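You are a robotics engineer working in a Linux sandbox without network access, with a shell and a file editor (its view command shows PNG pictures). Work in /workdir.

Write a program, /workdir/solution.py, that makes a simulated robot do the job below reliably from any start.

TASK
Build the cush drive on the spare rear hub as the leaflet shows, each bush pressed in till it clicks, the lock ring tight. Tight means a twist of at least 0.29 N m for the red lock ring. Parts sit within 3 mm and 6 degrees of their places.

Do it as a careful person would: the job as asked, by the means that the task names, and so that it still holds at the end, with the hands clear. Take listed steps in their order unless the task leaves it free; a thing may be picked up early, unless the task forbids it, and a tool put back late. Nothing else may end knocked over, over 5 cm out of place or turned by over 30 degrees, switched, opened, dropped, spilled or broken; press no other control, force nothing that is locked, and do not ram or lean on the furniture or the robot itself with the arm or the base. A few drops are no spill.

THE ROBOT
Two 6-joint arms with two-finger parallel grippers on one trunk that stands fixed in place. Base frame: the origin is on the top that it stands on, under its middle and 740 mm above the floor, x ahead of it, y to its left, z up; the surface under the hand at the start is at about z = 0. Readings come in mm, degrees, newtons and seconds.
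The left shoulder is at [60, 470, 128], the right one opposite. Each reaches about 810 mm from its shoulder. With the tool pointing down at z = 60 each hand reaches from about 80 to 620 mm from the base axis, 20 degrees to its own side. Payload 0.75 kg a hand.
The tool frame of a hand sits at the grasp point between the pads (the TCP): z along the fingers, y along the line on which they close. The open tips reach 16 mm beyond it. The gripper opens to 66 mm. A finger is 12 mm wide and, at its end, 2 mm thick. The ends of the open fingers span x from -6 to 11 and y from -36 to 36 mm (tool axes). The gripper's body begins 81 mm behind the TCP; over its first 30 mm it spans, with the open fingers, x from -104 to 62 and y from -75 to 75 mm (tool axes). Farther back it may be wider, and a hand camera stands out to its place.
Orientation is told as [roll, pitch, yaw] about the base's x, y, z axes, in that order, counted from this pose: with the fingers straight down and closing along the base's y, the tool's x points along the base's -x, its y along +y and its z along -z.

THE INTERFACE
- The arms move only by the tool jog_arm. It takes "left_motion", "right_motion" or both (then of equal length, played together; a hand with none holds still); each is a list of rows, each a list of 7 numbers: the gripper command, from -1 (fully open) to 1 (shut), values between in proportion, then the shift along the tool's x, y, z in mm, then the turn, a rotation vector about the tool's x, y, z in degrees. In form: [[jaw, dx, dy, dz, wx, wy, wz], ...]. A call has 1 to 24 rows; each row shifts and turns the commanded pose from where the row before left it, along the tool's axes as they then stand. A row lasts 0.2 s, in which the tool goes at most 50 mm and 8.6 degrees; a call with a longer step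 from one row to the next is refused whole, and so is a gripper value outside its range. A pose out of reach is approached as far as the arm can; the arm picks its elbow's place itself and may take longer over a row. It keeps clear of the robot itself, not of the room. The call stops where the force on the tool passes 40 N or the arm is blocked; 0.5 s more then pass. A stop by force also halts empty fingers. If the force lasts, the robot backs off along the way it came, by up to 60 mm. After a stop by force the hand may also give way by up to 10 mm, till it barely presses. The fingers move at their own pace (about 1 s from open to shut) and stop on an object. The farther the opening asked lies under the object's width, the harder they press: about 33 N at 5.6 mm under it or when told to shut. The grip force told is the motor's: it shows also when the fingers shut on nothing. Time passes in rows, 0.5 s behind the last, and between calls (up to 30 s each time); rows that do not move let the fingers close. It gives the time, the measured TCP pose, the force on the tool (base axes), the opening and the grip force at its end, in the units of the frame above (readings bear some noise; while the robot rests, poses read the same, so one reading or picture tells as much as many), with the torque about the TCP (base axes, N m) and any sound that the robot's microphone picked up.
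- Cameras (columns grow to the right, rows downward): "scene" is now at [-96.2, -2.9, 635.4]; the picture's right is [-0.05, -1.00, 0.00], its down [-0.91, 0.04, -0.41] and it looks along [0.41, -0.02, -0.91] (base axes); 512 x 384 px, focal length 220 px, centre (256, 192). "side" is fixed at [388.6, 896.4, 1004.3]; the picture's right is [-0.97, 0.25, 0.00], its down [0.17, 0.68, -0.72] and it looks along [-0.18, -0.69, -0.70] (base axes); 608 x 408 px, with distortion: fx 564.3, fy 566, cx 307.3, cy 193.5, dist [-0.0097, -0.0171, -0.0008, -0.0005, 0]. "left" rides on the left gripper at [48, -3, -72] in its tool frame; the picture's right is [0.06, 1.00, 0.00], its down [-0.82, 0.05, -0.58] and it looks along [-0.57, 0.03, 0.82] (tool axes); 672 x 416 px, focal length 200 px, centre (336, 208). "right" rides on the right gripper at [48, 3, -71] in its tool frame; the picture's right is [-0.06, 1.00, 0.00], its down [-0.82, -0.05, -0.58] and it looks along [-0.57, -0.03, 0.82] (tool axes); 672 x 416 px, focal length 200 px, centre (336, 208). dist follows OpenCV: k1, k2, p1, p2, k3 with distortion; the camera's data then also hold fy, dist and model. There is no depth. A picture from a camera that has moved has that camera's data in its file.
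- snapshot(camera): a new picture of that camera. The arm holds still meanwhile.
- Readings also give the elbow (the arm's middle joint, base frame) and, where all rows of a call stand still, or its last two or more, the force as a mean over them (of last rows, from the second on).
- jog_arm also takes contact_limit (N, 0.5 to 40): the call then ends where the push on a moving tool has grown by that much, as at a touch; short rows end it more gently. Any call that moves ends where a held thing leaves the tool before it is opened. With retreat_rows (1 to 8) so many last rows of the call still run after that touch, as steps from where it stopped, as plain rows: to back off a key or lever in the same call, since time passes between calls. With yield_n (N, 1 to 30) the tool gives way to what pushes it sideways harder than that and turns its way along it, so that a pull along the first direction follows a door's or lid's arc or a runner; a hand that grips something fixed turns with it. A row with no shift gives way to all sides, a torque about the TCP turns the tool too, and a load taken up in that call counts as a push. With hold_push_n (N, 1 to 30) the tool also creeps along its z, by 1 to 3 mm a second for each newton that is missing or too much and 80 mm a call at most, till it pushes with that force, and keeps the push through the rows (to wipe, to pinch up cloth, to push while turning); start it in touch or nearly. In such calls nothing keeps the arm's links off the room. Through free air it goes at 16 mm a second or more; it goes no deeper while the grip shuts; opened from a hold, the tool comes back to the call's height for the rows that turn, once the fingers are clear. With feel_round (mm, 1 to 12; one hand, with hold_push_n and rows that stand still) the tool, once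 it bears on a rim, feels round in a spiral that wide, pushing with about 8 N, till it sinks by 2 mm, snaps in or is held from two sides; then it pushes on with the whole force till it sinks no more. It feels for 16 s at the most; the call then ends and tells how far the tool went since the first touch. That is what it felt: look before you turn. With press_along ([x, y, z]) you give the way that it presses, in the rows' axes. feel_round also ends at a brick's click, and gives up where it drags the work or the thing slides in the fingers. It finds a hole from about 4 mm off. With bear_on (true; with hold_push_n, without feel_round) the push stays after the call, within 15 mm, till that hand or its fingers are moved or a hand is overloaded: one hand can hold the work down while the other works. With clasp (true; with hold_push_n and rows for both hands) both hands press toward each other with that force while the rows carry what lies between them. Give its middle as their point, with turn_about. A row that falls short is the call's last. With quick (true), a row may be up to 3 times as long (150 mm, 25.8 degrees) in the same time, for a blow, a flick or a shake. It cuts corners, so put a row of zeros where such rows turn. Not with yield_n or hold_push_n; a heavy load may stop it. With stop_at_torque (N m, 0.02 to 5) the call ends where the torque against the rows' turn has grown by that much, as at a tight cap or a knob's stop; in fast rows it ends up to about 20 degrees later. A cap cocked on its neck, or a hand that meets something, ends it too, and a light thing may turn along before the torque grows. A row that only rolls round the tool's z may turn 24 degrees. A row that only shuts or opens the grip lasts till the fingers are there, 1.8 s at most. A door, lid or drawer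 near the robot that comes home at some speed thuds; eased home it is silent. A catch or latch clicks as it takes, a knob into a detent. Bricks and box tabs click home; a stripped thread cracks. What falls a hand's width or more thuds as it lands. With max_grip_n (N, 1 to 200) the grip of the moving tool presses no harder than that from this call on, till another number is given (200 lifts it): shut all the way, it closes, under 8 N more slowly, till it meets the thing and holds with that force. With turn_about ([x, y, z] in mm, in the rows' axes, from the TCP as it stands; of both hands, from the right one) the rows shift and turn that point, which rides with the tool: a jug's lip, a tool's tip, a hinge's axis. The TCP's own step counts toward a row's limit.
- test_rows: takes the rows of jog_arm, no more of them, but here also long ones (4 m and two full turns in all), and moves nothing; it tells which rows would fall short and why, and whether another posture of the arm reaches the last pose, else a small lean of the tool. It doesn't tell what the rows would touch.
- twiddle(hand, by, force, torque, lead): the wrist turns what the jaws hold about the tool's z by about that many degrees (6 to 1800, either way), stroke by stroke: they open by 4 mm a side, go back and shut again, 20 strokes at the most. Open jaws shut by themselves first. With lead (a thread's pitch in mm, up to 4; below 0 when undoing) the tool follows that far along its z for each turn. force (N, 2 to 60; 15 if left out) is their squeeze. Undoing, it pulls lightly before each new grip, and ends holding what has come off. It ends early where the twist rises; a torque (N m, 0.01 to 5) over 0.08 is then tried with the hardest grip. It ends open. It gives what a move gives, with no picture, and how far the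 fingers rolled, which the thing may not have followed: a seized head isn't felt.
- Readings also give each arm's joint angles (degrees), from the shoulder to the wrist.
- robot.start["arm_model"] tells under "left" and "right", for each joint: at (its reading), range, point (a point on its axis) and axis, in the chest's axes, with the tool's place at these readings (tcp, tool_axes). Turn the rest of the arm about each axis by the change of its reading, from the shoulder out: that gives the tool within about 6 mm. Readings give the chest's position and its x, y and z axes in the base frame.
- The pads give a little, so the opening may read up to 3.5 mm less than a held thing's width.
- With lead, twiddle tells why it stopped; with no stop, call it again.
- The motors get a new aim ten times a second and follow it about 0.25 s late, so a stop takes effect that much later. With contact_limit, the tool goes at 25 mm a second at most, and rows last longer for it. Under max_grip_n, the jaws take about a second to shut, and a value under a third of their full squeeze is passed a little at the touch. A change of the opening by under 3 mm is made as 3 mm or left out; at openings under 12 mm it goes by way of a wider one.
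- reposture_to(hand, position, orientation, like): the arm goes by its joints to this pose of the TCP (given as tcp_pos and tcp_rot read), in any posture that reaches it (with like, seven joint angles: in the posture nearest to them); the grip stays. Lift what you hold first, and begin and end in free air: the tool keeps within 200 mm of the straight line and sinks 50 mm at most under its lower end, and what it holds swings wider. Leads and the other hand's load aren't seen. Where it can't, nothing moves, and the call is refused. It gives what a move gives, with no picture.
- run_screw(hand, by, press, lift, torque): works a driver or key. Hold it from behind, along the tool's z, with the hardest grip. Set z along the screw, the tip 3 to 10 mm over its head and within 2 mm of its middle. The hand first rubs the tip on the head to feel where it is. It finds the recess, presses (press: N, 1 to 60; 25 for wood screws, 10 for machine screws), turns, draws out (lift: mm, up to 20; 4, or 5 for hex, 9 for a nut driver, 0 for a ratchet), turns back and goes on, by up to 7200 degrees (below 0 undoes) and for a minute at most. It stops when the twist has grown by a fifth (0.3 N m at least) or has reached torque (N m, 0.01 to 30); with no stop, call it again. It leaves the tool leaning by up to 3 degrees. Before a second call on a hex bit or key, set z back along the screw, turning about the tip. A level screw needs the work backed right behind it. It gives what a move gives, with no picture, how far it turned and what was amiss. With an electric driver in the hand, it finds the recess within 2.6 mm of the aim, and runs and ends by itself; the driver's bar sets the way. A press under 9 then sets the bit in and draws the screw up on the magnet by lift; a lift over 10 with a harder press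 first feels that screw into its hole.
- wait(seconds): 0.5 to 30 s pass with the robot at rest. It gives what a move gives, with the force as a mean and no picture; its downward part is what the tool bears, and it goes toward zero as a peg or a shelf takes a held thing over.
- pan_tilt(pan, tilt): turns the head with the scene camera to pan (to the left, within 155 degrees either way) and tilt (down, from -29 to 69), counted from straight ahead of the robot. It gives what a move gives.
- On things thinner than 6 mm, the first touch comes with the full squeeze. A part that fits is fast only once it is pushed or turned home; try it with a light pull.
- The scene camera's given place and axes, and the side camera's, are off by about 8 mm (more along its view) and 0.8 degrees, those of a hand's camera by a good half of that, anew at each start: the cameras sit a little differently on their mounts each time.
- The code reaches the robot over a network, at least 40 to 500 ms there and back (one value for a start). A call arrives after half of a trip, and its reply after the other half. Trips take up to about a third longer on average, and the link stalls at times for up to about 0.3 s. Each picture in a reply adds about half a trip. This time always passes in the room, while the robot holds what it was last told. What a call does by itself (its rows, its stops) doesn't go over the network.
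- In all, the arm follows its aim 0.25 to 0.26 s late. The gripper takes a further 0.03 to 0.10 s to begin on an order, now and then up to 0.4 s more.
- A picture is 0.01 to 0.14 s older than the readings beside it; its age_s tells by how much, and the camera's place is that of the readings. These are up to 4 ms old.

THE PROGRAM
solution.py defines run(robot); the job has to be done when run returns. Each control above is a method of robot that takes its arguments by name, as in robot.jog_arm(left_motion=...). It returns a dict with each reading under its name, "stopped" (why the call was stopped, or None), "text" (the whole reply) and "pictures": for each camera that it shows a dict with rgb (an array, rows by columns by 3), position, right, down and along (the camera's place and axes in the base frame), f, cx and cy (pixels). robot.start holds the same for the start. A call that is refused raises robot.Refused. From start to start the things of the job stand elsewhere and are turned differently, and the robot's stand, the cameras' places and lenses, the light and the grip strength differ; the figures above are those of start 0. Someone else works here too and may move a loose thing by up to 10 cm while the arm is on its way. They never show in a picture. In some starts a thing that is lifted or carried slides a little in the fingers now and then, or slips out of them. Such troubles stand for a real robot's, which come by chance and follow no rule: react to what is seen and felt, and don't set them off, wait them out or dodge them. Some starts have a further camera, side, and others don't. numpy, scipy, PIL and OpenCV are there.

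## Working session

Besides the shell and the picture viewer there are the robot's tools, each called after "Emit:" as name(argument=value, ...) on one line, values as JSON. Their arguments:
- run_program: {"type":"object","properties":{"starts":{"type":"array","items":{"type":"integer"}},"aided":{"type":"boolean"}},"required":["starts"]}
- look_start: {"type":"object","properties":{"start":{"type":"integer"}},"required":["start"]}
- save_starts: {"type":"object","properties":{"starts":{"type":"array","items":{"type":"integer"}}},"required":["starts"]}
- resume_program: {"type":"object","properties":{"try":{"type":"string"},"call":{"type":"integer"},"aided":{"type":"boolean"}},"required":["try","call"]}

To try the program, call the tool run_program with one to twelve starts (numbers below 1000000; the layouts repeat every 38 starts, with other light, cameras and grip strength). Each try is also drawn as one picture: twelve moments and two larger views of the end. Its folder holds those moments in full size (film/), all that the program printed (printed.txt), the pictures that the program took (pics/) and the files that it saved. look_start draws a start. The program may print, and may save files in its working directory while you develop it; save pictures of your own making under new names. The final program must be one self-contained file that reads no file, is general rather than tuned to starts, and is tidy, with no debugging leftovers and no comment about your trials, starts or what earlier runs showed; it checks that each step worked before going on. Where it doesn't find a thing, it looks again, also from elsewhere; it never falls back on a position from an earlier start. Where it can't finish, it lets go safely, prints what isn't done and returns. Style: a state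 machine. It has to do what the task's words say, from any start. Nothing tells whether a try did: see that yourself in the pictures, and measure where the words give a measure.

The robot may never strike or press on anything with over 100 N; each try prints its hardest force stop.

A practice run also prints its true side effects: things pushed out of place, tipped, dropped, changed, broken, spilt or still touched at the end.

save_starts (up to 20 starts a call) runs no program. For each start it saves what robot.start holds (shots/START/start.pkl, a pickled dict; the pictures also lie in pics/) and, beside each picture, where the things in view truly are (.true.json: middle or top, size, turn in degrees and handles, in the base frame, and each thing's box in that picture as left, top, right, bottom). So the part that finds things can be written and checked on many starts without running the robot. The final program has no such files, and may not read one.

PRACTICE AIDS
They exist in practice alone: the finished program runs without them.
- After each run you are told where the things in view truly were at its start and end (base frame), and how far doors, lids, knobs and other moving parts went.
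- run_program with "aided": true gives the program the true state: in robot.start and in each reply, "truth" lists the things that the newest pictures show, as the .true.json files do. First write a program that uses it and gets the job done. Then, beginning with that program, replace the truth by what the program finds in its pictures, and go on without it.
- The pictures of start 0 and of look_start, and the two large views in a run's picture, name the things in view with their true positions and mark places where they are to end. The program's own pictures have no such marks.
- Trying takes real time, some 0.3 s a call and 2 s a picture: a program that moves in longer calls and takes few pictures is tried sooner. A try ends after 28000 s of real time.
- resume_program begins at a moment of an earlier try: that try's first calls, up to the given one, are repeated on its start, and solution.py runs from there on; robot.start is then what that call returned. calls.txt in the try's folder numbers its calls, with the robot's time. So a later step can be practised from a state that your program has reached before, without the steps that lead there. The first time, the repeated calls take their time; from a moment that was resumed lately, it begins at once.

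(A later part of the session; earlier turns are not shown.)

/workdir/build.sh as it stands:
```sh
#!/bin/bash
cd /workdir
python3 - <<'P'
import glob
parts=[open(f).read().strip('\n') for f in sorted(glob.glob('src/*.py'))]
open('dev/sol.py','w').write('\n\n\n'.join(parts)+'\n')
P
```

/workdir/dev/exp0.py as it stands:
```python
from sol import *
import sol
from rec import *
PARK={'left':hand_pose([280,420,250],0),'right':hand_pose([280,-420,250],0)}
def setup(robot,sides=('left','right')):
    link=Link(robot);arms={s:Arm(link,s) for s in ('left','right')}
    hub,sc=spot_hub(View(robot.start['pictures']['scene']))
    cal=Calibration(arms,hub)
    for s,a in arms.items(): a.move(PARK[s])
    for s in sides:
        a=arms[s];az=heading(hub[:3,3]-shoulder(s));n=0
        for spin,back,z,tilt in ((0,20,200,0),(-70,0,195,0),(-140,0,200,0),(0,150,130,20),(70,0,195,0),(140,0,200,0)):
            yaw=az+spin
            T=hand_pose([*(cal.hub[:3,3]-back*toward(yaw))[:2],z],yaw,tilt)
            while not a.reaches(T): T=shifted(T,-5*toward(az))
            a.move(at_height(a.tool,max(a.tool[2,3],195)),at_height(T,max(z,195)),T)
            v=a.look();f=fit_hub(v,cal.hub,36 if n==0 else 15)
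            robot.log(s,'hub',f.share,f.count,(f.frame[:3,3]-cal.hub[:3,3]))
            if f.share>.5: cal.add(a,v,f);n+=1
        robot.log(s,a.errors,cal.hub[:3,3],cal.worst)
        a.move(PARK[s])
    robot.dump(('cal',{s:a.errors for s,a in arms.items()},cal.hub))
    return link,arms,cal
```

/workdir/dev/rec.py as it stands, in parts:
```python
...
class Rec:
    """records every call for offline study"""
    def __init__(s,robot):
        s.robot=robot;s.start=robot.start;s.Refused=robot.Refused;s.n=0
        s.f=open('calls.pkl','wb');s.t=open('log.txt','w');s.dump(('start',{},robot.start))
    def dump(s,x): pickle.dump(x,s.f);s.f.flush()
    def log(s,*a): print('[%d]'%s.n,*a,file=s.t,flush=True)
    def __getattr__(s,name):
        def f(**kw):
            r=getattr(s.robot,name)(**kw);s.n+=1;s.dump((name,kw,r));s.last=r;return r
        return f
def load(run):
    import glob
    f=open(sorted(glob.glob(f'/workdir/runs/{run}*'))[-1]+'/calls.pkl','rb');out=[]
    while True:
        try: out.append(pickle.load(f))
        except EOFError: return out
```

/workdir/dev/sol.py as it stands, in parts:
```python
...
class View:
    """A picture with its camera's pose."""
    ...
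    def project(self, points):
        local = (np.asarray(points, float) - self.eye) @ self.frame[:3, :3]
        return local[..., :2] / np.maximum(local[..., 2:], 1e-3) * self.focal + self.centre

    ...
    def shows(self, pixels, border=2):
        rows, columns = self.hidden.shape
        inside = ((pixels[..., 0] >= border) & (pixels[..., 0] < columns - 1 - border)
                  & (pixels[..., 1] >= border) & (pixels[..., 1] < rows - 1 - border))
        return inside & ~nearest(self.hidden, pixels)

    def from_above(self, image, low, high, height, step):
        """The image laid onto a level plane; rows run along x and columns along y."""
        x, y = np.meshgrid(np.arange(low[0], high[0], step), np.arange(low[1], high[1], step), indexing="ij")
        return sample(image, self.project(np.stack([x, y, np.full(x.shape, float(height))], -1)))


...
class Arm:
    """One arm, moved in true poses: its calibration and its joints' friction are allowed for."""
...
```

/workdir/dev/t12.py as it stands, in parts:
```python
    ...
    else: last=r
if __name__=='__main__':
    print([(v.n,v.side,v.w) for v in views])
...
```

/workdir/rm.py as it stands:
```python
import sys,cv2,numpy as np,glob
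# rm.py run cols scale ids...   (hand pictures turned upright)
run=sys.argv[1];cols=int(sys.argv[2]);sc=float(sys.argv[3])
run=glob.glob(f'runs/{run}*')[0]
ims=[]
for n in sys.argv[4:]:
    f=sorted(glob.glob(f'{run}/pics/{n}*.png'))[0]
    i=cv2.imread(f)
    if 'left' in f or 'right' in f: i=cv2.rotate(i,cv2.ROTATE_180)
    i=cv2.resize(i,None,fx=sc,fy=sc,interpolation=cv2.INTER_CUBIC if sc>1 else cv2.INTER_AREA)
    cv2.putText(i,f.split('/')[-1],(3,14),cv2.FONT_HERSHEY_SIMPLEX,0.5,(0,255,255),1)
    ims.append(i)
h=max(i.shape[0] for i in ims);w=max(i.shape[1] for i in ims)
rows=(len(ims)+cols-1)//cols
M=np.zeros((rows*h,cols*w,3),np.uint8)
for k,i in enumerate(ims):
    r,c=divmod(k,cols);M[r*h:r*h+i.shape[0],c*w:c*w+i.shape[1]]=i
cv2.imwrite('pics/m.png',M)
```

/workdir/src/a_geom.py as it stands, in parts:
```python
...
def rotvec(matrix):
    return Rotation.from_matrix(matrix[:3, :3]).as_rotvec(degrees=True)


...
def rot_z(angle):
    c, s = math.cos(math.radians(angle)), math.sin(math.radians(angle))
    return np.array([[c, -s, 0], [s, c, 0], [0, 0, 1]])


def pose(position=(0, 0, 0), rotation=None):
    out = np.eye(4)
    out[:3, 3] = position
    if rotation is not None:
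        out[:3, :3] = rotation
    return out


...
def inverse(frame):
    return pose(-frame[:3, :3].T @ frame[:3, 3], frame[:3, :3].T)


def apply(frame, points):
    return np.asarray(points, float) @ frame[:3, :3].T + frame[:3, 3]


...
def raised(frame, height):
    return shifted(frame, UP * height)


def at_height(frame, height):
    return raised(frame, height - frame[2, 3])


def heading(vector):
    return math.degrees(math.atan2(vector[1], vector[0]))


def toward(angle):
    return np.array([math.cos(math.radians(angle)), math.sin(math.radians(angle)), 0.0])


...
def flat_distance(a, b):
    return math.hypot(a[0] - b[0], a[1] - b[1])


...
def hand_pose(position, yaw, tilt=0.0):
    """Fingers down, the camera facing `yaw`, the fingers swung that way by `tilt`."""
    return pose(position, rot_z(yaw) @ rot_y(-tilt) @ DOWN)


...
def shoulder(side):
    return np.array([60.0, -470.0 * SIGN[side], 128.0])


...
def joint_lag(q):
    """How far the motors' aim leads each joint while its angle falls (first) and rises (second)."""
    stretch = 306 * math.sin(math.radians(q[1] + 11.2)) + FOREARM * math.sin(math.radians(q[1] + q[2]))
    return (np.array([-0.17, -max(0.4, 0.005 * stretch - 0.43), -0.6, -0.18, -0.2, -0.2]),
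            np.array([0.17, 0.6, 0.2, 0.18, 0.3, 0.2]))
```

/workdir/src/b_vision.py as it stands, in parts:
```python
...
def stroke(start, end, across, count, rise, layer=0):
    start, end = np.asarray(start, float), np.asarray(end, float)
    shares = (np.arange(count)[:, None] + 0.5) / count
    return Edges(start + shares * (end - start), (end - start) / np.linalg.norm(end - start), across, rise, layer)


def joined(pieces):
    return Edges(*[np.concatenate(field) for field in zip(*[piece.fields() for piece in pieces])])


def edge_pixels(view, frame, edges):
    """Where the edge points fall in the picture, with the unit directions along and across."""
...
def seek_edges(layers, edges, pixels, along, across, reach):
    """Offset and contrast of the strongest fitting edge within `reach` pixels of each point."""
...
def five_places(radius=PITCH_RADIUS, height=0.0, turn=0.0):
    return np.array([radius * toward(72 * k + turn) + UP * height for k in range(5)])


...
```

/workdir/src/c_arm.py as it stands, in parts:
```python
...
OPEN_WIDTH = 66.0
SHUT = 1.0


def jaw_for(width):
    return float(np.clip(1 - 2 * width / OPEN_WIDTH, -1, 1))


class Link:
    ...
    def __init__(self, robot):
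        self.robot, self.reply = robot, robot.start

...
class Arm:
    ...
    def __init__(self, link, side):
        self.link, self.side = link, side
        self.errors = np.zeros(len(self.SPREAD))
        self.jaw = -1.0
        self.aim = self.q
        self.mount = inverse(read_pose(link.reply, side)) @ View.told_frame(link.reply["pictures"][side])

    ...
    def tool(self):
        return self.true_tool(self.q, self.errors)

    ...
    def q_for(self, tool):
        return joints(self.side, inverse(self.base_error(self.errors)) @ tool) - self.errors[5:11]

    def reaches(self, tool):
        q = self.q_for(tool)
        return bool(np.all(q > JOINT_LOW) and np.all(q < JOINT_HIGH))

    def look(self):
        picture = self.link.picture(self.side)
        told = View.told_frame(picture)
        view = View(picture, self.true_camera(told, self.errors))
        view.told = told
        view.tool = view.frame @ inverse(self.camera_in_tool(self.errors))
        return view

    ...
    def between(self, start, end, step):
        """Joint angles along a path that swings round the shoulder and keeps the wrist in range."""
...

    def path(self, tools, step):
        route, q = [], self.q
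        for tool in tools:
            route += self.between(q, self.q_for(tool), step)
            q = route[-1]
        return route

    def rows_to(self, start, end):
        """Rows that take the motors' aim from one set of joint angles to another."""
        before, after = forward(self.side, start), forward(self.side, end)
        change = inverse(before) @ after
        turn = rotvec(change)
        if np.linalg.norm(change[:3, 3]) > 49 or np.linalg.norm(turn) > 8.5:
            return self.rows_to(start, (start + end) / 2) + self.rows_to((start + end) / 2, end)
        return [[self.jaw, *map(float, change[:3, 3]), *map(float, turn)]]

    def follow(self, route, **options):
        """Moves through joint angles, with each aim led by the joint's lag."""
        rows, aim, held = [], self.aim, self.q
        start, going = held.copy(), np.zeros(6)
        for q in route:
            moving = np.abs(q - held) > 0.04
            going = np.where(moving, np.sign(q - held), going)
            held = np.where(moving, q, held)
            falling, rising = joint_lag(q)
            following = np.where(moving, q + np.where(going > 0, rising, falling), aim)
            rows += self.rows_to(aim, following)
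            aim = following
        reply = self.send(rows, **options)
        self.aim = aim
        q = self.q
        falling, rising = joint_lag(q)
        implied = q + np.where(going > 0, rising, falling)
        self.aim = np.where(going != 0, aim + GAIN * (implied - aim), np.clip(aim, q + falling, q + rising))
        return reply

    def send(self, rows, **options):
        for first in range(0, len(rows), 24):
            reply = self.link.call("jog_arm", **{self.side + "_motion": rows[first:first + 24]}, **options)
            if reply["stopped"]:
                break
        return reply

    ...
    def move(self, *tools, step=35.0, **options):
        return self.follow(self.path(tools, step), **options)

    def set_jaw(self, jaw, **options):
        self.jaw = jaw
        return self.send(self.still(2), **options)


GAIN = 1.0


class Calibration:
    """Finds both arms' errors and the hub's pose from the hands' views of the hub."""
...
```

```bash
cd /workdir && python3 - <<'E'
s=open('src/c_arm.py').read()
a=s.index("    def path(self");b=s.index("    def rows_to")
s=s[:a]+s[b:]
a=s.index("    def follow(self");b=s.index("    def send(self")
s=s[:a]+'''    def follow(self, route, touching=False, **options):
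        """Moves through joint angles, with each aim led by the joint's lag."""
        rows, aim, held, going = [], self.aim, self.q, np.zeros(6)
        for index, q in enumerate(route):
            way = np.sign(q - held)
            worth = ((np.array(route[index:]) - held) * way).max(axis=0) > LEAST_TURN
            moving = worth | (way == going)
            going, held = np.where(moving, way, going), np.where(moving, q, held)
            falling, rising = joint_lag(q)
            following = np.where(moving, q + np.where(going > 0, rising, falling), aim)
            rows += self.rows_to(aim, following)
            aim = following
        before = self.q
        reply = self.send(rows, **options)
        self.aim = aim
        if not touching:
            self.learn_aim(np.where(np.abs(self.q - before) > 0.15, going, 0))
        return reply

    def learn_aim(self, going, gain=0.6):
        """Corrects the belief about the motors' aim from where the joints came to rest."""
        q = self.q
        falling, rising = joint_lag(q)
        aim = np.clip(self.aim, q + falling - 0.15, q + rising + 0.15)
        self.aim = np.where(going != 0, aim + gain * (q + np.where(going > 0, rising, falling) - aim), aim)

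'''+s[b:]
s=s.replace('''        return self.follow(self.path(tools, step), **options)
''','''        for tool in tools:
            reply = self.follow(self.between(self.q, self.q_for(tool), step), **options)
            if reply["stopped"]:
                break
        return reply
''')
s=s.replace("GAIN = 1.0\n\n\n","")
s=s.replace("SHUT = 1.0\n","SHUT = 1.0\nLEAST_TURN = np.array([0.05, 0.15, 0.08, 0.1, 0.1, 0.2])\n")
open('src/c_arm.py','w').write(s)
s=open('dev/rec.py').read()
s=s.replace("def __init__(s,robot):\n        s.robot=robot;s.start=robot.start;","def __init__(s,robot,replay=None):\n        s.old=[]\n        if replay:\n            C=load(replay[0]);s.old=[c for c in C[1:] if c[0]!='cal'][:replay[1]]\n        s.robot=robot;s.start=C[0][2] if replay else robot.start;")
s=s.replace("s.dump(('start',{},robot.start))","s.dump(('start',{},s.start))")
s=s.replace("r=getattr(s.robot,name)(**kw);","\n            if s.n<len(s.old):\n                assert s.old[s.n][0]==name,(s.n,name,s.old[s.n][0]);r=s.old[s.n][2]\n            else: r=getattr(s.robot,name)(**kw)\n            ").replace("def f(**kw):\n            \n","def f(**kw):\n")
s+='''
def notes(r):
    return ' | '.join(l for l in r['text'].split('\\n') if not l.startswith(('left','right','chest','head','clock')))
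'''
open('dev/rec.py','w').write(s)
E
cat dev/rec.py; ./build.sh
cat > solution.py <<'E'
import sys; sys.path.insert(0,'/workdir/dev')
from exp0 import *
def truth(robot,name):
    return [np.array(t['centre']) for t in robot.start['truth'] if name in t['name']]
def run(robot):
    robot=Rec(robot)
    link,arms,cal=setup(robot)
    L,R=arms['left'],arms['right']
    def err(a,T,tag=''):
        E=a.tool;robot.log(tag,E[:3,3]-T[:3,3],rotvec(E[:3,:3]@T[:3,:3].T),a.force,link.reply['stopped'],notes(link.reply))
    def visit(a,p,views):
        az=heading(p-shoulder(a.side))
        for spin,back,z,tilt in views:
            yaw=az+spin;T=hand_pose([*(p-back*toward(yaw))[:2],z],yaw,tilt)
            if not a.reaches(T): robot.log('unreach',p,spin);continue
            if flat_distance(a.tool[:3,3],T[:3,3])>120: a.move(at_height(a.tool,190),at_height(T,190))
            else: a.move(at_height(T,max(z+20,a.tool[2,3])))
            a.move(T);err(a,T,'view');a.look()
    visit(L,truth(robot,'spacer')[0],[(0,-20,50,0),(60,0,32,0)])
    visit(L,truth(robot,'flange')[0],[(0,-20,100,0),(70,-10,85,0),(-30,70,75,35)])
    L.move(at_height(L.tool,190),PARK['left'])
    visit(R,truth(robot,'sprocket')[0],[(0,-30,130,0),(80,0,70,0)])
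    visit(R,truth(robot,'collar')[0],[(0,-10,55,0)])
    visit(R,truth(robot,'ring')[0],[(0,-20,55,0),(-60,0,40,0)])
    R.move(at_height(R.tool,190),PARK['right'])
    # a bush
    p=truth(robot,'bush')[1];az=heading(p-shoulder('left'))
    visit(L,p,[(0,-20,65,0)])
    L.set_jaw(jaw_for(48))
    G=hand_pose([*(p+4*toward(az))[:2],27-9+16],az)
    for dz in (25,12,0):
        L.move(raised(G,dz));err(L,raised(G,dz),'down')
    L.look()
    L.set_jaw(1);robot.log('grip',L.width,link.reply['left_gripper_force'],notes(link.reply));L.look()
    L.move(raised(G,20));err(L,raised(G,20),'up');L.look()
    L.move(at_height(G,200))
    hub=cal.hub;P=apply(hub,five_places())
    k=int(np.argmin([flat_distance(x,shoulder('left')) for x in P]));yaw=heading(hub[:3,3]-P[k])
    T=hand_pose([*(P[k]+4*toward(yaw))[:2],77+34],yaw)
    L.move(at_height(T,200))
    for dz in (40,20,10):
        L.move(raised(T,dz));err(L,raised(T,dz),'over')
    L.look()
    robot.dump(('cal',{s:a.errors for s,a in arms.items()},cal.hub))
E
```

```text
import pickle,numpy as np,time
np.set_printoptions(suppress=True,precision=2,linewidth=200)
class Rec:
    """records every call for offline study"""
    def __init__(s,robot,replay=None):
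        s.old=[]
        if replay:
            C=load(replay[0]);s.old=[c for c in C[1:] if c[0]!='cal'][:replay[1]]
        s.robot=robot;s.start=C[0][2] if replay else robot.start;s.Refused=robot.Refused;s.n=0
        s.f=open('calls.pkl','wb');s.t=open('log.txt','w');s.dump(('start',{},s.start))
    def dump(s,x): pickle.dump(x,s.f);s.f.flush()
    def log(s,*a): print('[%d]'%s.n,*a,file=s.t,flush=True)
    def __getattr__(s,name):
        def f(**kw):
            if s.n<len(s.old):
                assert s.old[s.n][0]==name,(s.n,name,s.old[s.n][0]);r=s.old[s.n][2]
            else: r=getattr(s.robot,name)(**kw)
            s.n+=1;s.dump((name,kw,r));s.last=r;return r
        return f
def load(run):
    import glob
    f=open(sorted(glob.glob(f'/workdir/runs/{run}*'))[-1]+'/calls.pkl','rb');out=[]
    while True:
        try: out.append(pickle.load(f))
        except EOFError: return out

def notes(r):
    return ' | '.join(l for l in r['text'].split('\n') if not l.startswith(('left','right','chest','head','clock')))
```

Emit:
run_program(starts=[24], aided=true)

```text
start 24: the program ran to its end; ended at 170 s after 106 calls; force stops 0; side effects: cd bush2 is still touched; picture: runs/009_start24/film.png
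truly, at the start (base frame, mm): blue inner spacer middle [323.0, 353.0, 6.0], turned 27.0 degrees; five-pin drive flange middle [379.0, 153.0, 24.0], turned 116.0 degrees; quick-change sprocket middle [354.0, -251.0, 23.0], turned -90.0 degrees; black axle collar middle [440.0, -24.0, 10.0], turned 146.0 degrees; orange cush bush middle [158.0, 11.0, 14.0], turned 116.0 degrees; orange cush bush middle [230.0, 144.0, 14.0], turned 137.0 degrees; orange cush bush middle [66.0, 111.0, 14.0], turned 143.0 degrees; orange cush bush middle [94.0, 51.0, 14.0], turned -37.0 degrees; orange cush bush middle [110.0, 164.0, 14.0], turned 68.0 degrees; red lock ring middle [94.0, -73.0, 7.0], turned -46.0 degrees; awning hub grease tin middle [477.0, -506.0, 34.0], turned -94.0 degrees; steel drip pan middle [422.0, -497.0, 10.0], turned -94.0 degrees; awning contact spray can middle [597.0, -509.0, 107.0], turned -94.0 degrees; black sprocket rest middle [354.0, -251.0, 10.0], turned -100.0 degrees; cush drive leaflet middle [613.0, 71.0, 133.0], turned -93.0 degrees; steel drip pan middle [489.0, 461.0, 10.0], turned -94.0 degrees
truly, at the end (base frame, mm): blue inner spacer middle [323.0, 353.0, 6.0], turned 27.0 degrees; five-pin drive flange middle [379.0, 153.0, 24.0], turned 116.0 degrees; quick-change sprocket middle [354.0, -251.0, 23.0], turned -90.0 degrees; black axle collar middle [440.0, -24.0, 10.0], turned 146.0 degrees; orange cush bush middle [158.0, 11.0, 14.0], turned 116.0 degrees; orange cush bush middle [227.0, 24.0, 99.0], turned 163.0 degrees; orange cush bush middle [66.0, 111.0, 14.0], turned 143.0 degrees; orange cush bush middle [94.0, 51.0, 14.0], turned -37.0 degrees; orange cush bush middle [110.0, 164.0, 14.0], turned 68.0 degrees; red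 lock ring middle [94.0, -73.0, 7.0], turned -46.0 degrees; steel drip pan middle [422.0, -497.0, 10.0], turned -94.0 degrees; black sprocket rest middle [354.0, -251.0, 10.0], turned -100.0 degrees; awning hub grease tin middle [477.0, -506.0, 34.0], turned -94.0 degrees; awning contact spray can middle [597.0, -509.0, 107.0], turned -94.0 degrees; cush drive leaflet middle [613.0, 71.0, 133.0], turned -93.0 degrees
```

```bash
cd /workdir && cat runs/009_start24/log.txt | tail -32; ls runs/009_start24/pics/*.png | xargs -n1 basename | tr '\n' ' '
```

```text
[10] left hub 0.992 248 [ 7.57  3.67 -0.28]
[14] left hub 0.976 244 [ 0.19 -2.14 -0.36]
[18] left hub 0.936 234 [-2.26  0.6   0.72]
[22] left hub 0.984 246 [-0.06 -0.11  0.23]
[26] left hub 0.976 244 [0.05 0.13 0.12]
[26] left [ 0.    0.   -0.74 -0.1   0.04 -0.   -0.16  0.12  3.2  -0.39 -4.67 -6.76  3.81  5.13 -0.06  0.15  0.13] [253.01 -10.32  77.  ] 1.6910823711810279
[31] right hub 0.968 242 [15.11 -8.47 -3.19]
[35] right hub 0.984 246 [-5.16 -3.24  0.04]
[39] right hub 0.976 244 [ 0.06 -0.39  0.26]
[43] right hub 0.936 234 [ 0.44 -0.43 -0.3 ]
[47] right hub 0.972 243 [ 0.04  0.18 -0.4 ]
[51] right hub 0.972 243 [ 0.09  0.23 -0.07]
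[51] right [-0.52 -0.17  0.66  0.08  0.22  0.57  0.02 -0.22 -0.89 -2.12  0.13 -0.92  4.09 -1.55  0.52  0.49  0.31] [266.49  -4.73  77.  ] 1.691358896406277
[55] view [ 0.89 -0.63  1.17] [-0.08  0.18 -0.28] [ 0.  -0.3  3.8] None 
[58] view [-0.07  0.17  1.85] [-0.12 -0.48  0.17] [ 1.  -0.8  3. ] None 
[62] view [ 1.58 -0.55 -0.37] [ 0.18 -0.05 -0.11] [ 0.1 -0.8  2.9] None 
[65] view [0.99 0.19 0.15] [ 0.21 -0.26  0.18] [0.7 0.2 2.1] None 
[68] view [1.18 0.78 3.09] [-0.15 -0.38 -0.05] [-0.9 -0.3  4.3] None 
[74] view [2.37 1.31 0.13] [-0.09 -0.17  0.39] [ 2.3 -0.2  3.4] None 
[77] view [-0.77 -2.03 -0.18] [-0.15 -0.13  0.19] [1.8 1.1 3.2] None 
[78] unreach [440. -24.  10.] 0
[81] view [1.12 0.84 3.25] [-0.25 -0.33 -0.27] [0.7 2.3 3.4] None 
[84] view [ 0.65  1.35 -0.84] [ 0.42  0.04 -0.28] [-0.2  3.   3.1] None 
[90] view [-0.92 -0.45  1.27] [ 0.1  -0.13 -0.15] [-0.9 -0.2  2.9] None 
[93] down [ 0.17 -1.72 -1.34] [-0.14 -0.13  0.19] [ 3.4 -7.2 -0.7] None 
[94] down [0.2  0.42 1.58] [-0.17 -0.1   0.28] [ 0.1 -0.7  3.2] None 
[95] down [ 0.7  -0.6  -0.21] [ 0.11 -0.    0.07] [ 0.1 -1.5  3.7] None 
[97] grip 22.4 33.1 
[99] up [ 1.78  1.06 -1.83] [0.22 0.18 0.01] [ 0.3 -1.3 -5. ] None 
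[103] over [ 1.37 -1.99  1.49] [ 0.04 -0.13  0.29] [ 0.  -0.8  1.8] None 
[104] over [ 0.59 -0.61 -0.09] [-0.04 -0.11  0.11] [ 0.4 -0.6  2.8] None 
[105] over [-0.19  0.08 -2.19] [-0.05 -0.13 -0.06] [ 0.3 -1.2  1.9] None 
000_left.png 000_right.png 000_scene.png 000_side.png 007_left.png 012_left.png 017_left.png 022_left.png 027_left.png 032_left.png 039_right.png 044_right.png 049_right.png 054_right.png 059_right.png 064_right.png 071_left.png 074_left.png 079_left.png 083_left.png 087_left.png 094_right.png 098_right.png 103_right.png 106_right.png 113_left.png 119_left.png 121_left.png 123_left.png 130_left.png 
```

```bash
cd /workdir && python3 rm.py 009 2 1 071 074 079 083 087 094 && cp pics/m.png pics/a.png && python3 rm.py 009 2 1 098 103 113 119 121 130 && cp pics/m.png pics/b.png
```

```text
(no output)
```

View /workdir/pics/a.png

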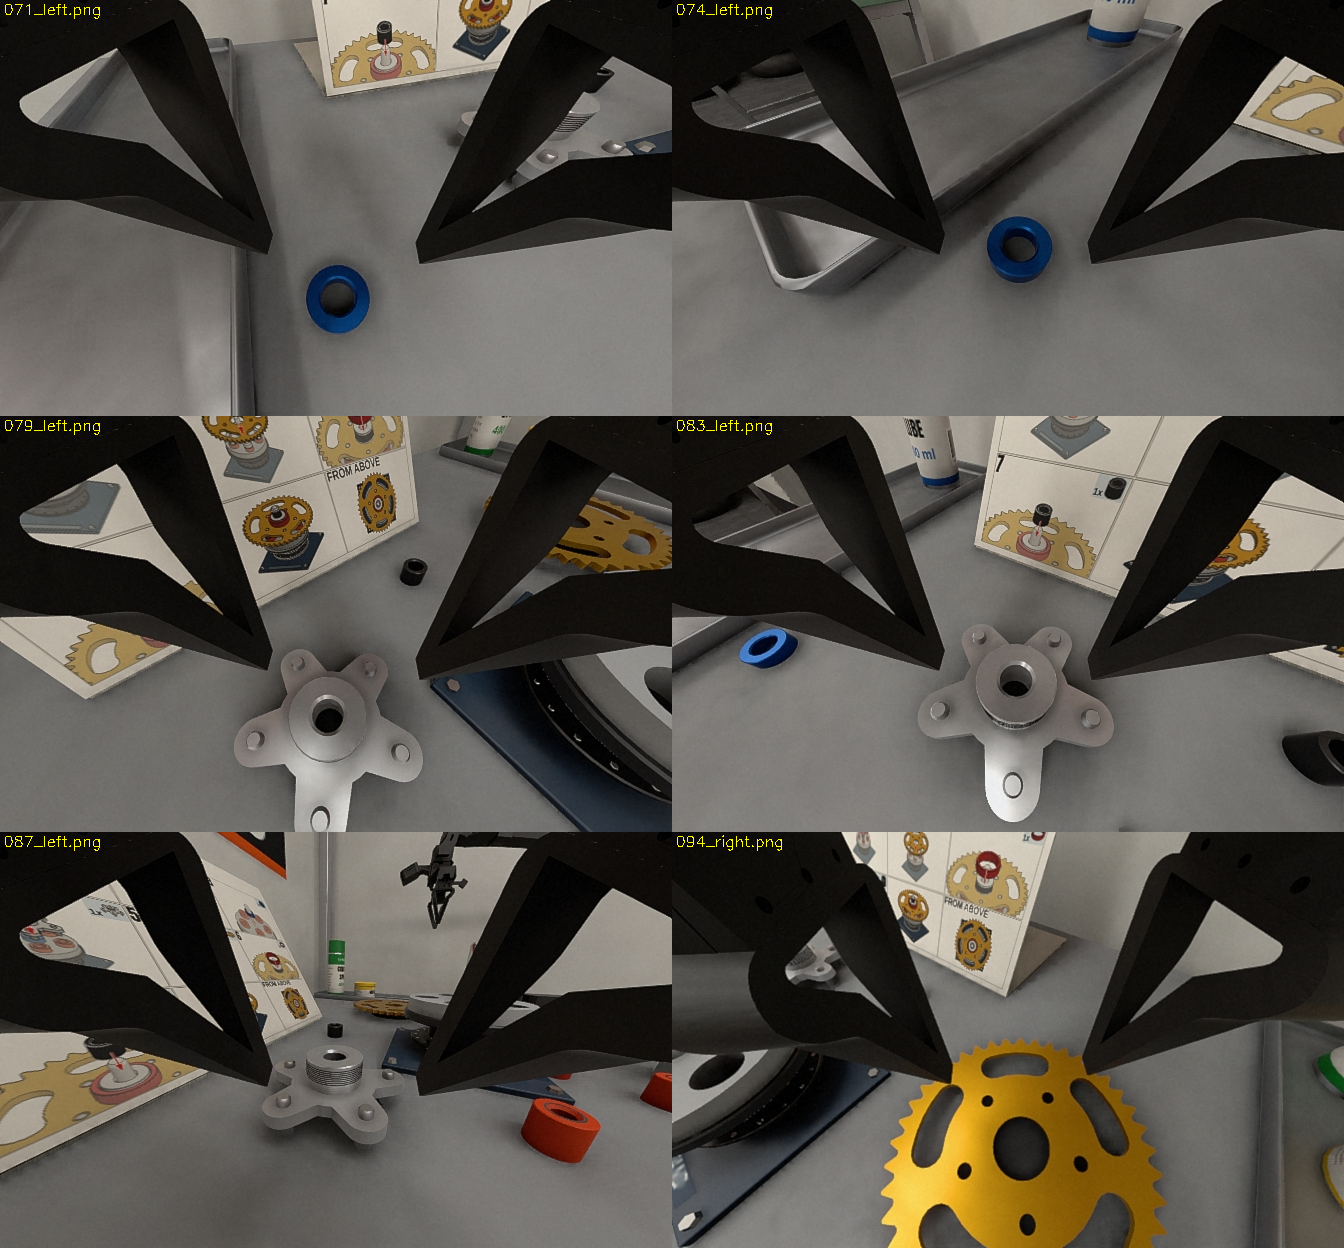

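View /workdir/pics/b.png

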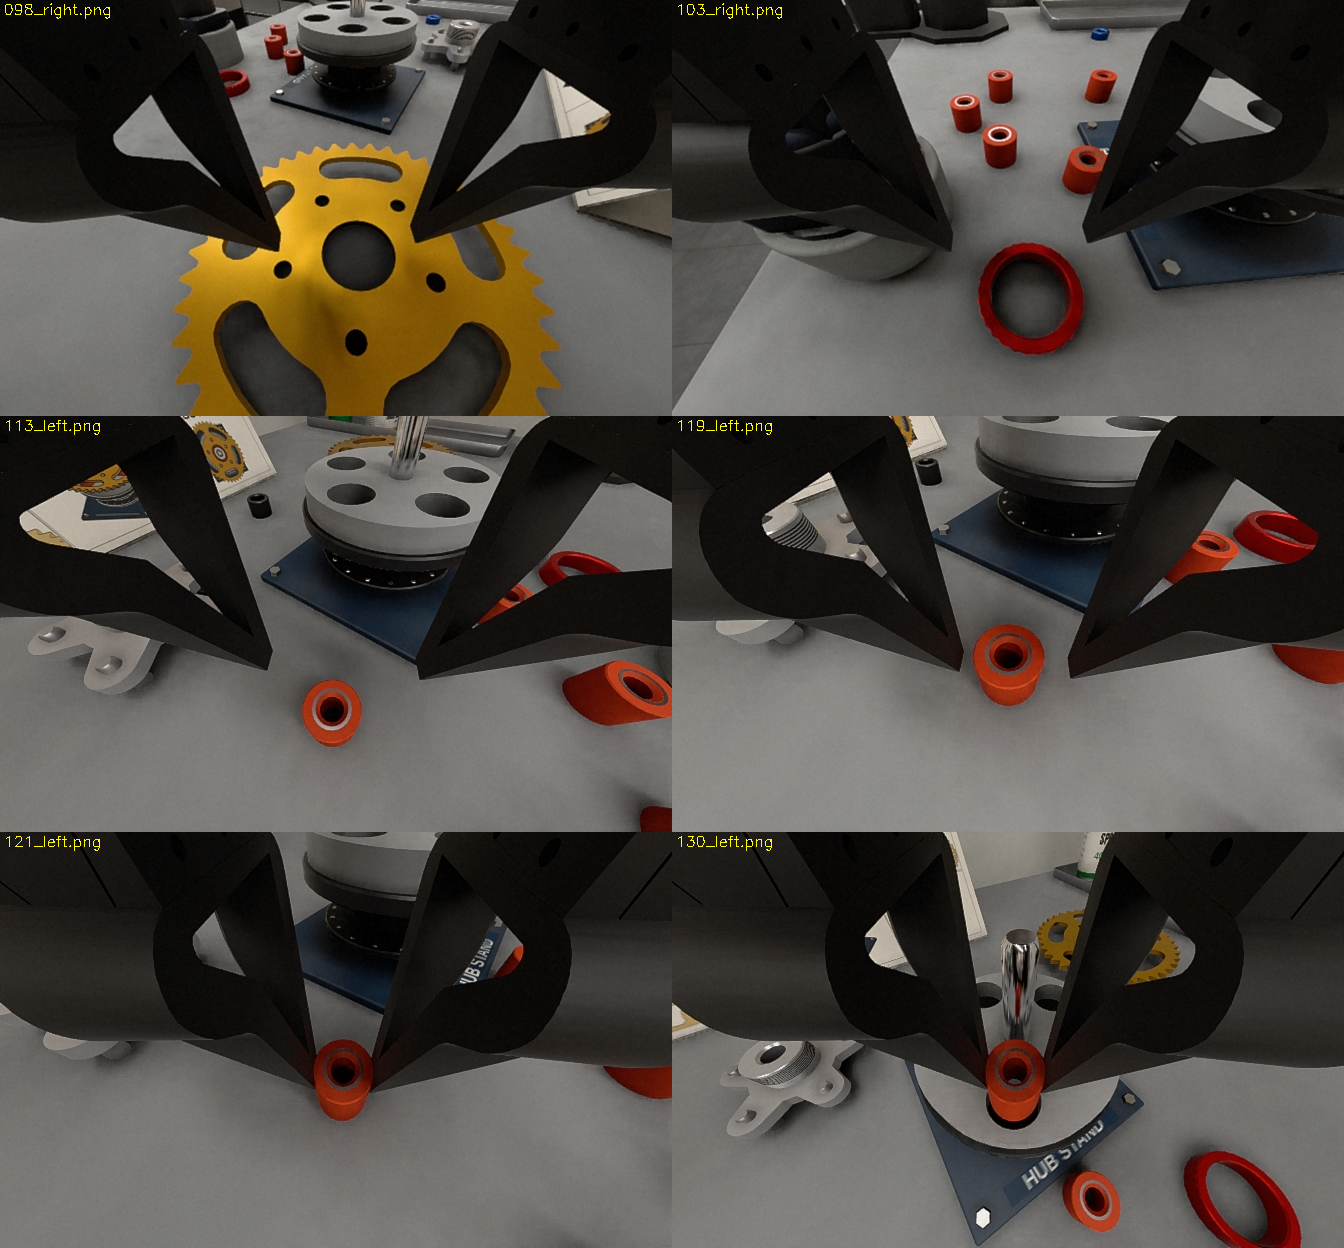

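```bash
cd /workdir && export OMP_NUM_THREADS=1 && cat > dev/vw.py <<'E'
import sys,glob,os; sys.path.insert(0,'/workdir/dev')
from sol import *
from rec import *
class L_: pass
def views_of(run):
    C=load(run);link=L_();link.reply=C[0][2]
    arms={s:Arm(link,s) for s in ('left','right')}
    cal=[c for c in C if c[0]=='cal'][-1]
    for s in arms: arms[s].errors=cal[1][s]
    d=sorted(glob.glob(f'/workdir/runs/{run}*'))[-1]
    out={};last=C[0][2];n=0
    for name,kw,r in C[1:]:
        if name=='cal': continue
        n+=1
        if name=='snapshot':
            s=kw['camera']
            if s not in arms: out[n]=View(r['pictures'][s]);out[n].side=s;out[n].truth=r.get('truth');continue
            a=arms[s];link.reply=last;link.picture=lambda c:r['pictures'][c]
            v=a.look();v.w=last[s+'_gripper_width'];v.side=s;v.truth=r.get('truth');v.arm=a;out[n]=v
        elif 'left_tcp_pos' in r: last=r
    return out,cal[2],C
def draw(v,items,centre=None,half=90,sc=4,gamma=.7):
    """items: (frame,edges,colour)"""
    im=(255*(v.rgb/255.)**gamma).astype(np.uint8)
    c=np.round(v.project(centre)).astype(int);x0=int(np.clip(c[0]-half,0,im.shape[1]-2*half));y0=int(np.clip(c[1]-half,0,im.shape[0]-2*half))
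    im=cv2.resize(im[y0:y0+2*half,x0:x0+2*half],None,fx=sc,fy=sc,interpolation=cv2.INTER_CUBIC)
    for T,e,col in items:
        px=v.project(apply(T,e.points if hasattr(e,'points') else e));ok=v.shows(px)
        for p,k in zip(px,ok):
            q=(p-[x0,y0]+.5)*sc-.5
            if k: cv2.circle(im,(int(round(q[0])),int(round(q[1]))),1,col,-1)
    return cv2.rotate(im,cv2.ROTATE_180) if v.side in('left','right') else im
def show(ims,cols,out='/workdir/pics/m.png'):
    h=max(i.shape[0] for i in ims);w=max(i.shape[1] for i in ims);rows=-(-len(ims)//cols)
    M=np.zeros((rows*h,cols*w,3),np.uint8)
    for k,i in enumerate(ims):
        r,c=divmod(k,cols);M[r*h:r*h+i.shape[0],c*w:c*w+i.shape[1]]=i
    cv2.imwrite(out,M[...,::-1])
def rect(v,c,z,half,step,g=10):
    im=v.from_above(v.rgb,(c[0]-half,c[1]-half),(c[0]+half,c[1]+half),z,step).copy()
    im=(255*(im/255.)**.7).astype(np.uint8)
    for r in np.arange(g,half,g): cv2.circle(im,(int(half/step),)*2,int(round(r/step)),(0,255,255),1,cv2.LINE_AA)
    return im
E
cat > dev/t15.py <<'E'
from vw import *
V,hub,C=views_of('009');print(list(V))
K=list(V)[12:]
ims=[rect(V[K[3]],(379,153),47,70,.25,200),rect(V[K[3]],(379,153),26,70,.25,200),rect(V[K[5]],(354,-251),26,112,.4,200),rect(V[K[6]],(354,-251),26,112,.4,200)]
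show(ims,2)
ims=[draw(V[K[4]],[],[379,153,25],85,5),draw(V[K[8]],[],[94,-73,7],85,5)]
show(ims,2,'/workdir/pics/a.png')
E
cd dev; python3 t15.py
```

```text
[6, 10, 14, 18, 22, 26, 31, 35, 39, 43, 47, 51, 56, 59, 63, 66, 69, 75, 78, 82, 85, 91, 96, 98, 100, 106]
```

View /workdir/pics/m.png

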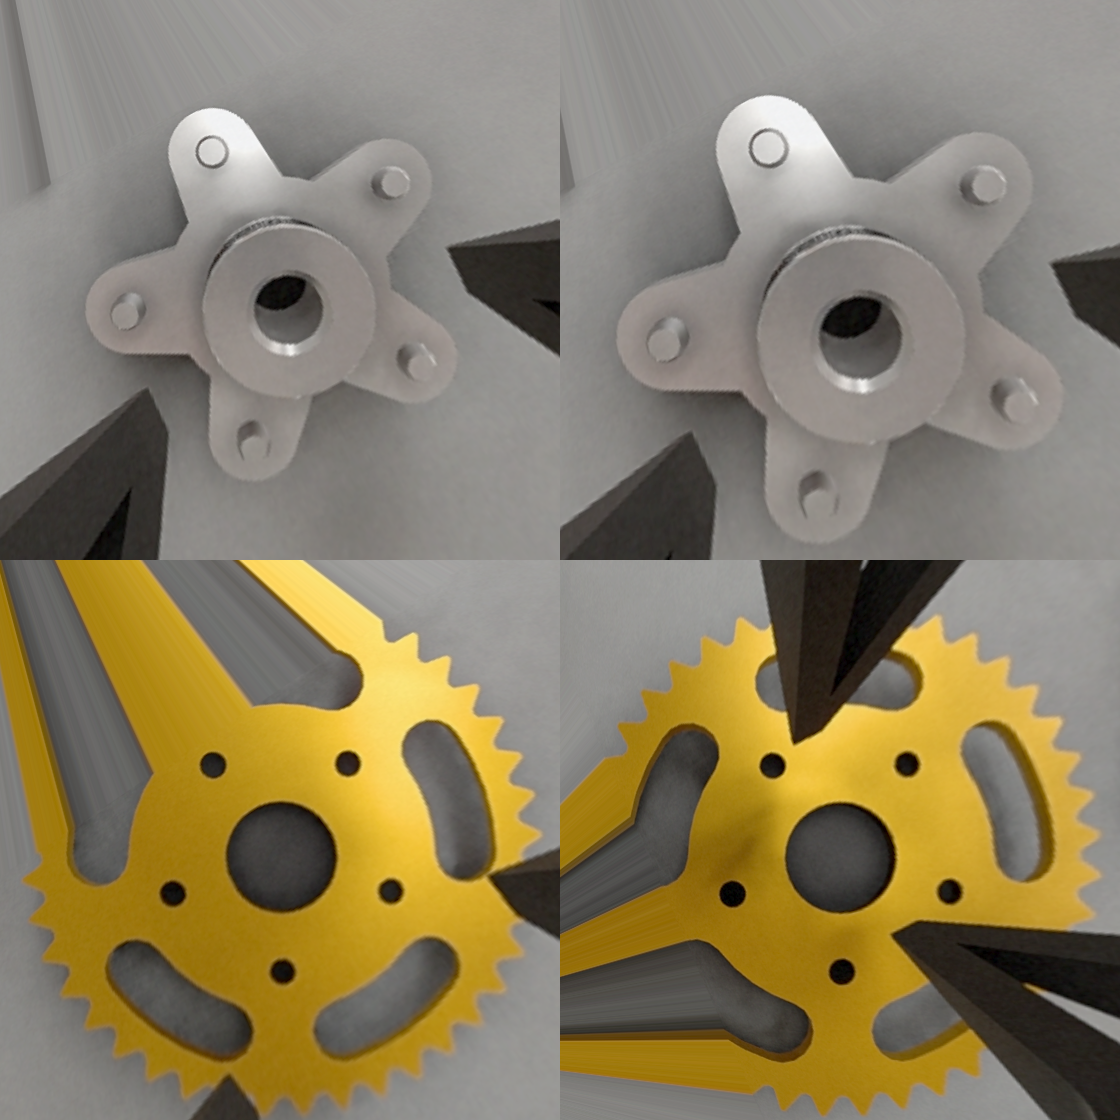

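View /workdir/pics/a.png

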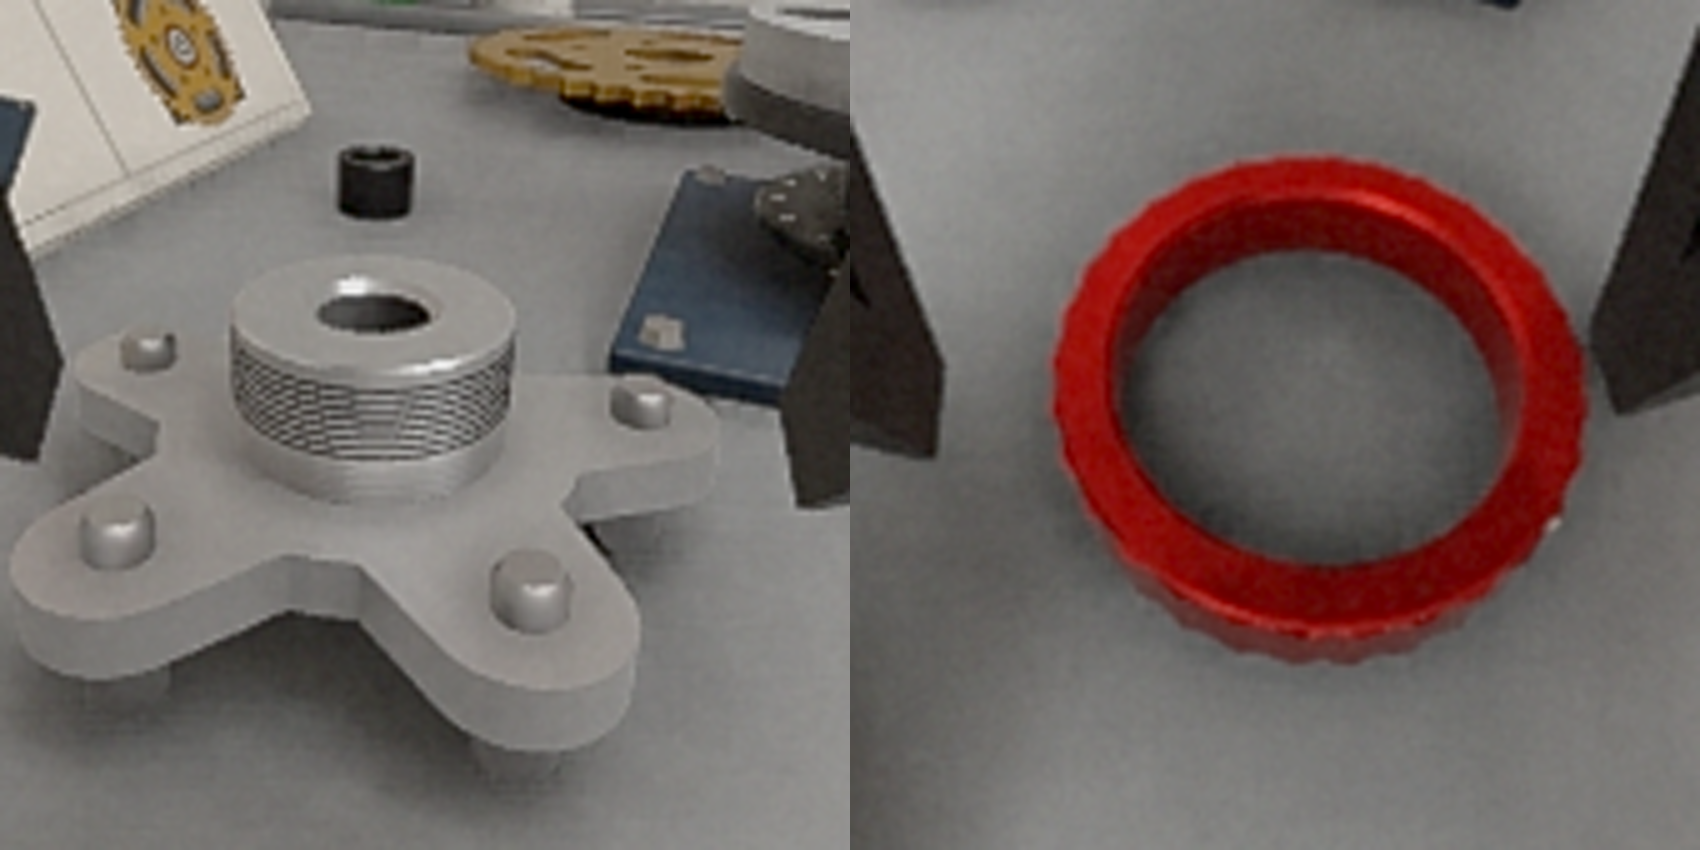

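```bash
cd /workdir && export OMP_NUM_THREADS=1 && cat > dev/t16.py <<'E'
from vw import *
from scipy.optimize import least_squares
V,hub,C=views_of('009')
def hide(v):
    m=np.zeros(v.rgb.shape[:2],np.uint8)
    F=np.array([(-2.5,-.8,17),(10,-.8,17),(10,3.7,15),(16.5,17.5,-17),(21,150,-15),(-30,150,-62),(-31,7,-62)])
    for sg in(-1,1):
        P=v.project(apply(v.tool,F*[1,sg,1]+[0,sg*v.w/2,0]));cv2.fillPoly(m,[np.round(P).astype(np.int32)],1)
    v.hidden=m>0
for v in V.values(): hide(v)
def tube(eye,ro,h,ri,hb=0,rb=None,through=True):
    rb=rb or ro
    az=heading(eye);d=math.hypot(eye[0],eye[1]);half=math.degrees(math.acos(min(1,ro/d)))
    E=[arc((0,0,h),ro,int(48*(1-half/180)),-1,0,az+half,360-2*half)]
    if half>10:
        E.append(arc((0,0,hb),rb,int(48*half/180)+1,-1,0,az-half,2*half))
        for s in(-1,1):
            o=toward(az+s*half);E.append(stroke(o*ro+UP*(hb+1),o*ro+UP*(h-1),o,4,-1))
    if through:
        for z,zo in((h,0),(0,h)):
            a=arc((0,0,z),ri,32,1);P=eye+(a.points-eye)*((zo-eye[2])/(z-eye[2]));E.append(a[np.hypot(P[:,0],P[:,1])<ri])
    else: E.append(arc((0,0,h),ri,24,1))
    return joined(E)
def measure(tag,vs,layer,build,p0,c,its=(6,4,3,2,2),fixed=()):
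    p=np.r_[np.array(p0,float),np.tile([c[0],c[1],0],len(vs))];n=len(p0);pp=p.copy()
    fr=lambda p,i:pose([p[n+3*i],p[n+3*i+1],0],rot_z(c[2]+p[n+3*i+2]))
    for reach in its:
        obs=[]
        for i,v in enumerate(vs):
            T=fr(p,i);eye=apply(inverse(T),v.eye);e=build(eye,*p[:n]);px,al,ac=edge_pixels(v,T,e)
            o,s=seek_edges(layer(v),e,px,al,ac,reach);k=(s>6)&v.shows(px)
            J=[]
            for j in range(len(p)):
                q=p.copy();q[j]+=1e-4;e2=build(eye,*q[:n])
                J.append(((v.project(apply(fr(q,i),e2.points))-px)*ac).sum(1)/1e-4 if len(e2)==len(e) else 0*o)
            obs.append((np.array(J).T[k],o[k]))
        J=np.vstack([o[0] for o in obs]);o=np.concatenate([o[1] for o in obs])
        w=np.array([30 if j in fixed else .1 for j in range(len(p))])
        r=least_squares(lambda d:np.r_[J@d-o,(p+d-pp)*w],0*p,loss='cauchy',f_scale=reach/5);p=p+r.x
    print(tag,p[:n],p[n:].reshape(-1,3).round(1).tolist(),'med',np.median(abs(r.fun[:len(o)])).round(2),len(o))
    return [draw(v,[(fr(p,i),build(apply(inverse(fr(p,i)),v.eye),*p[:n]),(0,255,0))],[c[0],c[1],10],half=measure.half,sc=measure.sc) for i,v in enumerate(vs)]
measure.half=70;measure.sc=3
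ch=lambda a,b:(lambda v:[v.colour[...,a]-v.colour[...,b]])
if __name__=='__main__':
    ims=measure('spacer',[V[56],V[59]],ch(2,0),lambda e,ro,h,ri:tube(e,ro,h,ri),[16,11,9],(323,353,0),fixed=(1,))
    ims+=measure('ring',[V[82],V[85]],ch(0,1),lambda e,ro,h,ri:tube(e,ro,h,ri),[29,14,22],(94,-73,0),fixed=(1,))
    ims+=measure('bush',[V[91],V[96]],ch(0,2),lambda e,ro,h,ri,rb:tube(e,ro,h,ri,0,rb,False),[15,27,10,15],(230,144,0),fixed=(1,))
    show(ims,3)
    v=V[106];im=v.rgb.copy();im[v.hidden]=im[v.hidden]//2+np.array([0,60,0],np.uint8)
    v=V[85];im2=v.rgb.copy();im2[v.hidden]=im2[v.hidden]//2+np.array([0,60,0],np.uint8)
    show([im[::-1,::-1],im2[::-1,::-1]],2,'/workdir/pics/a.png')
E
cd dev; python3 t16.py
```

```text
spacer [15.51 11.    9.37] [[325.4, 353.2, -0.0], [325.4, 352.5, 0.0]] med 0.19 153
ring [28.61 14.   22.86] [[100.5, -75.9, -0.0], [100.2, -75.5, 0.0]] med 0.29 157
bush [14.57 27.    9.77 14.51] [[233.8, 143.6, -0.0], [233.6, 143.6, 0.0]] med 0.19 160
```

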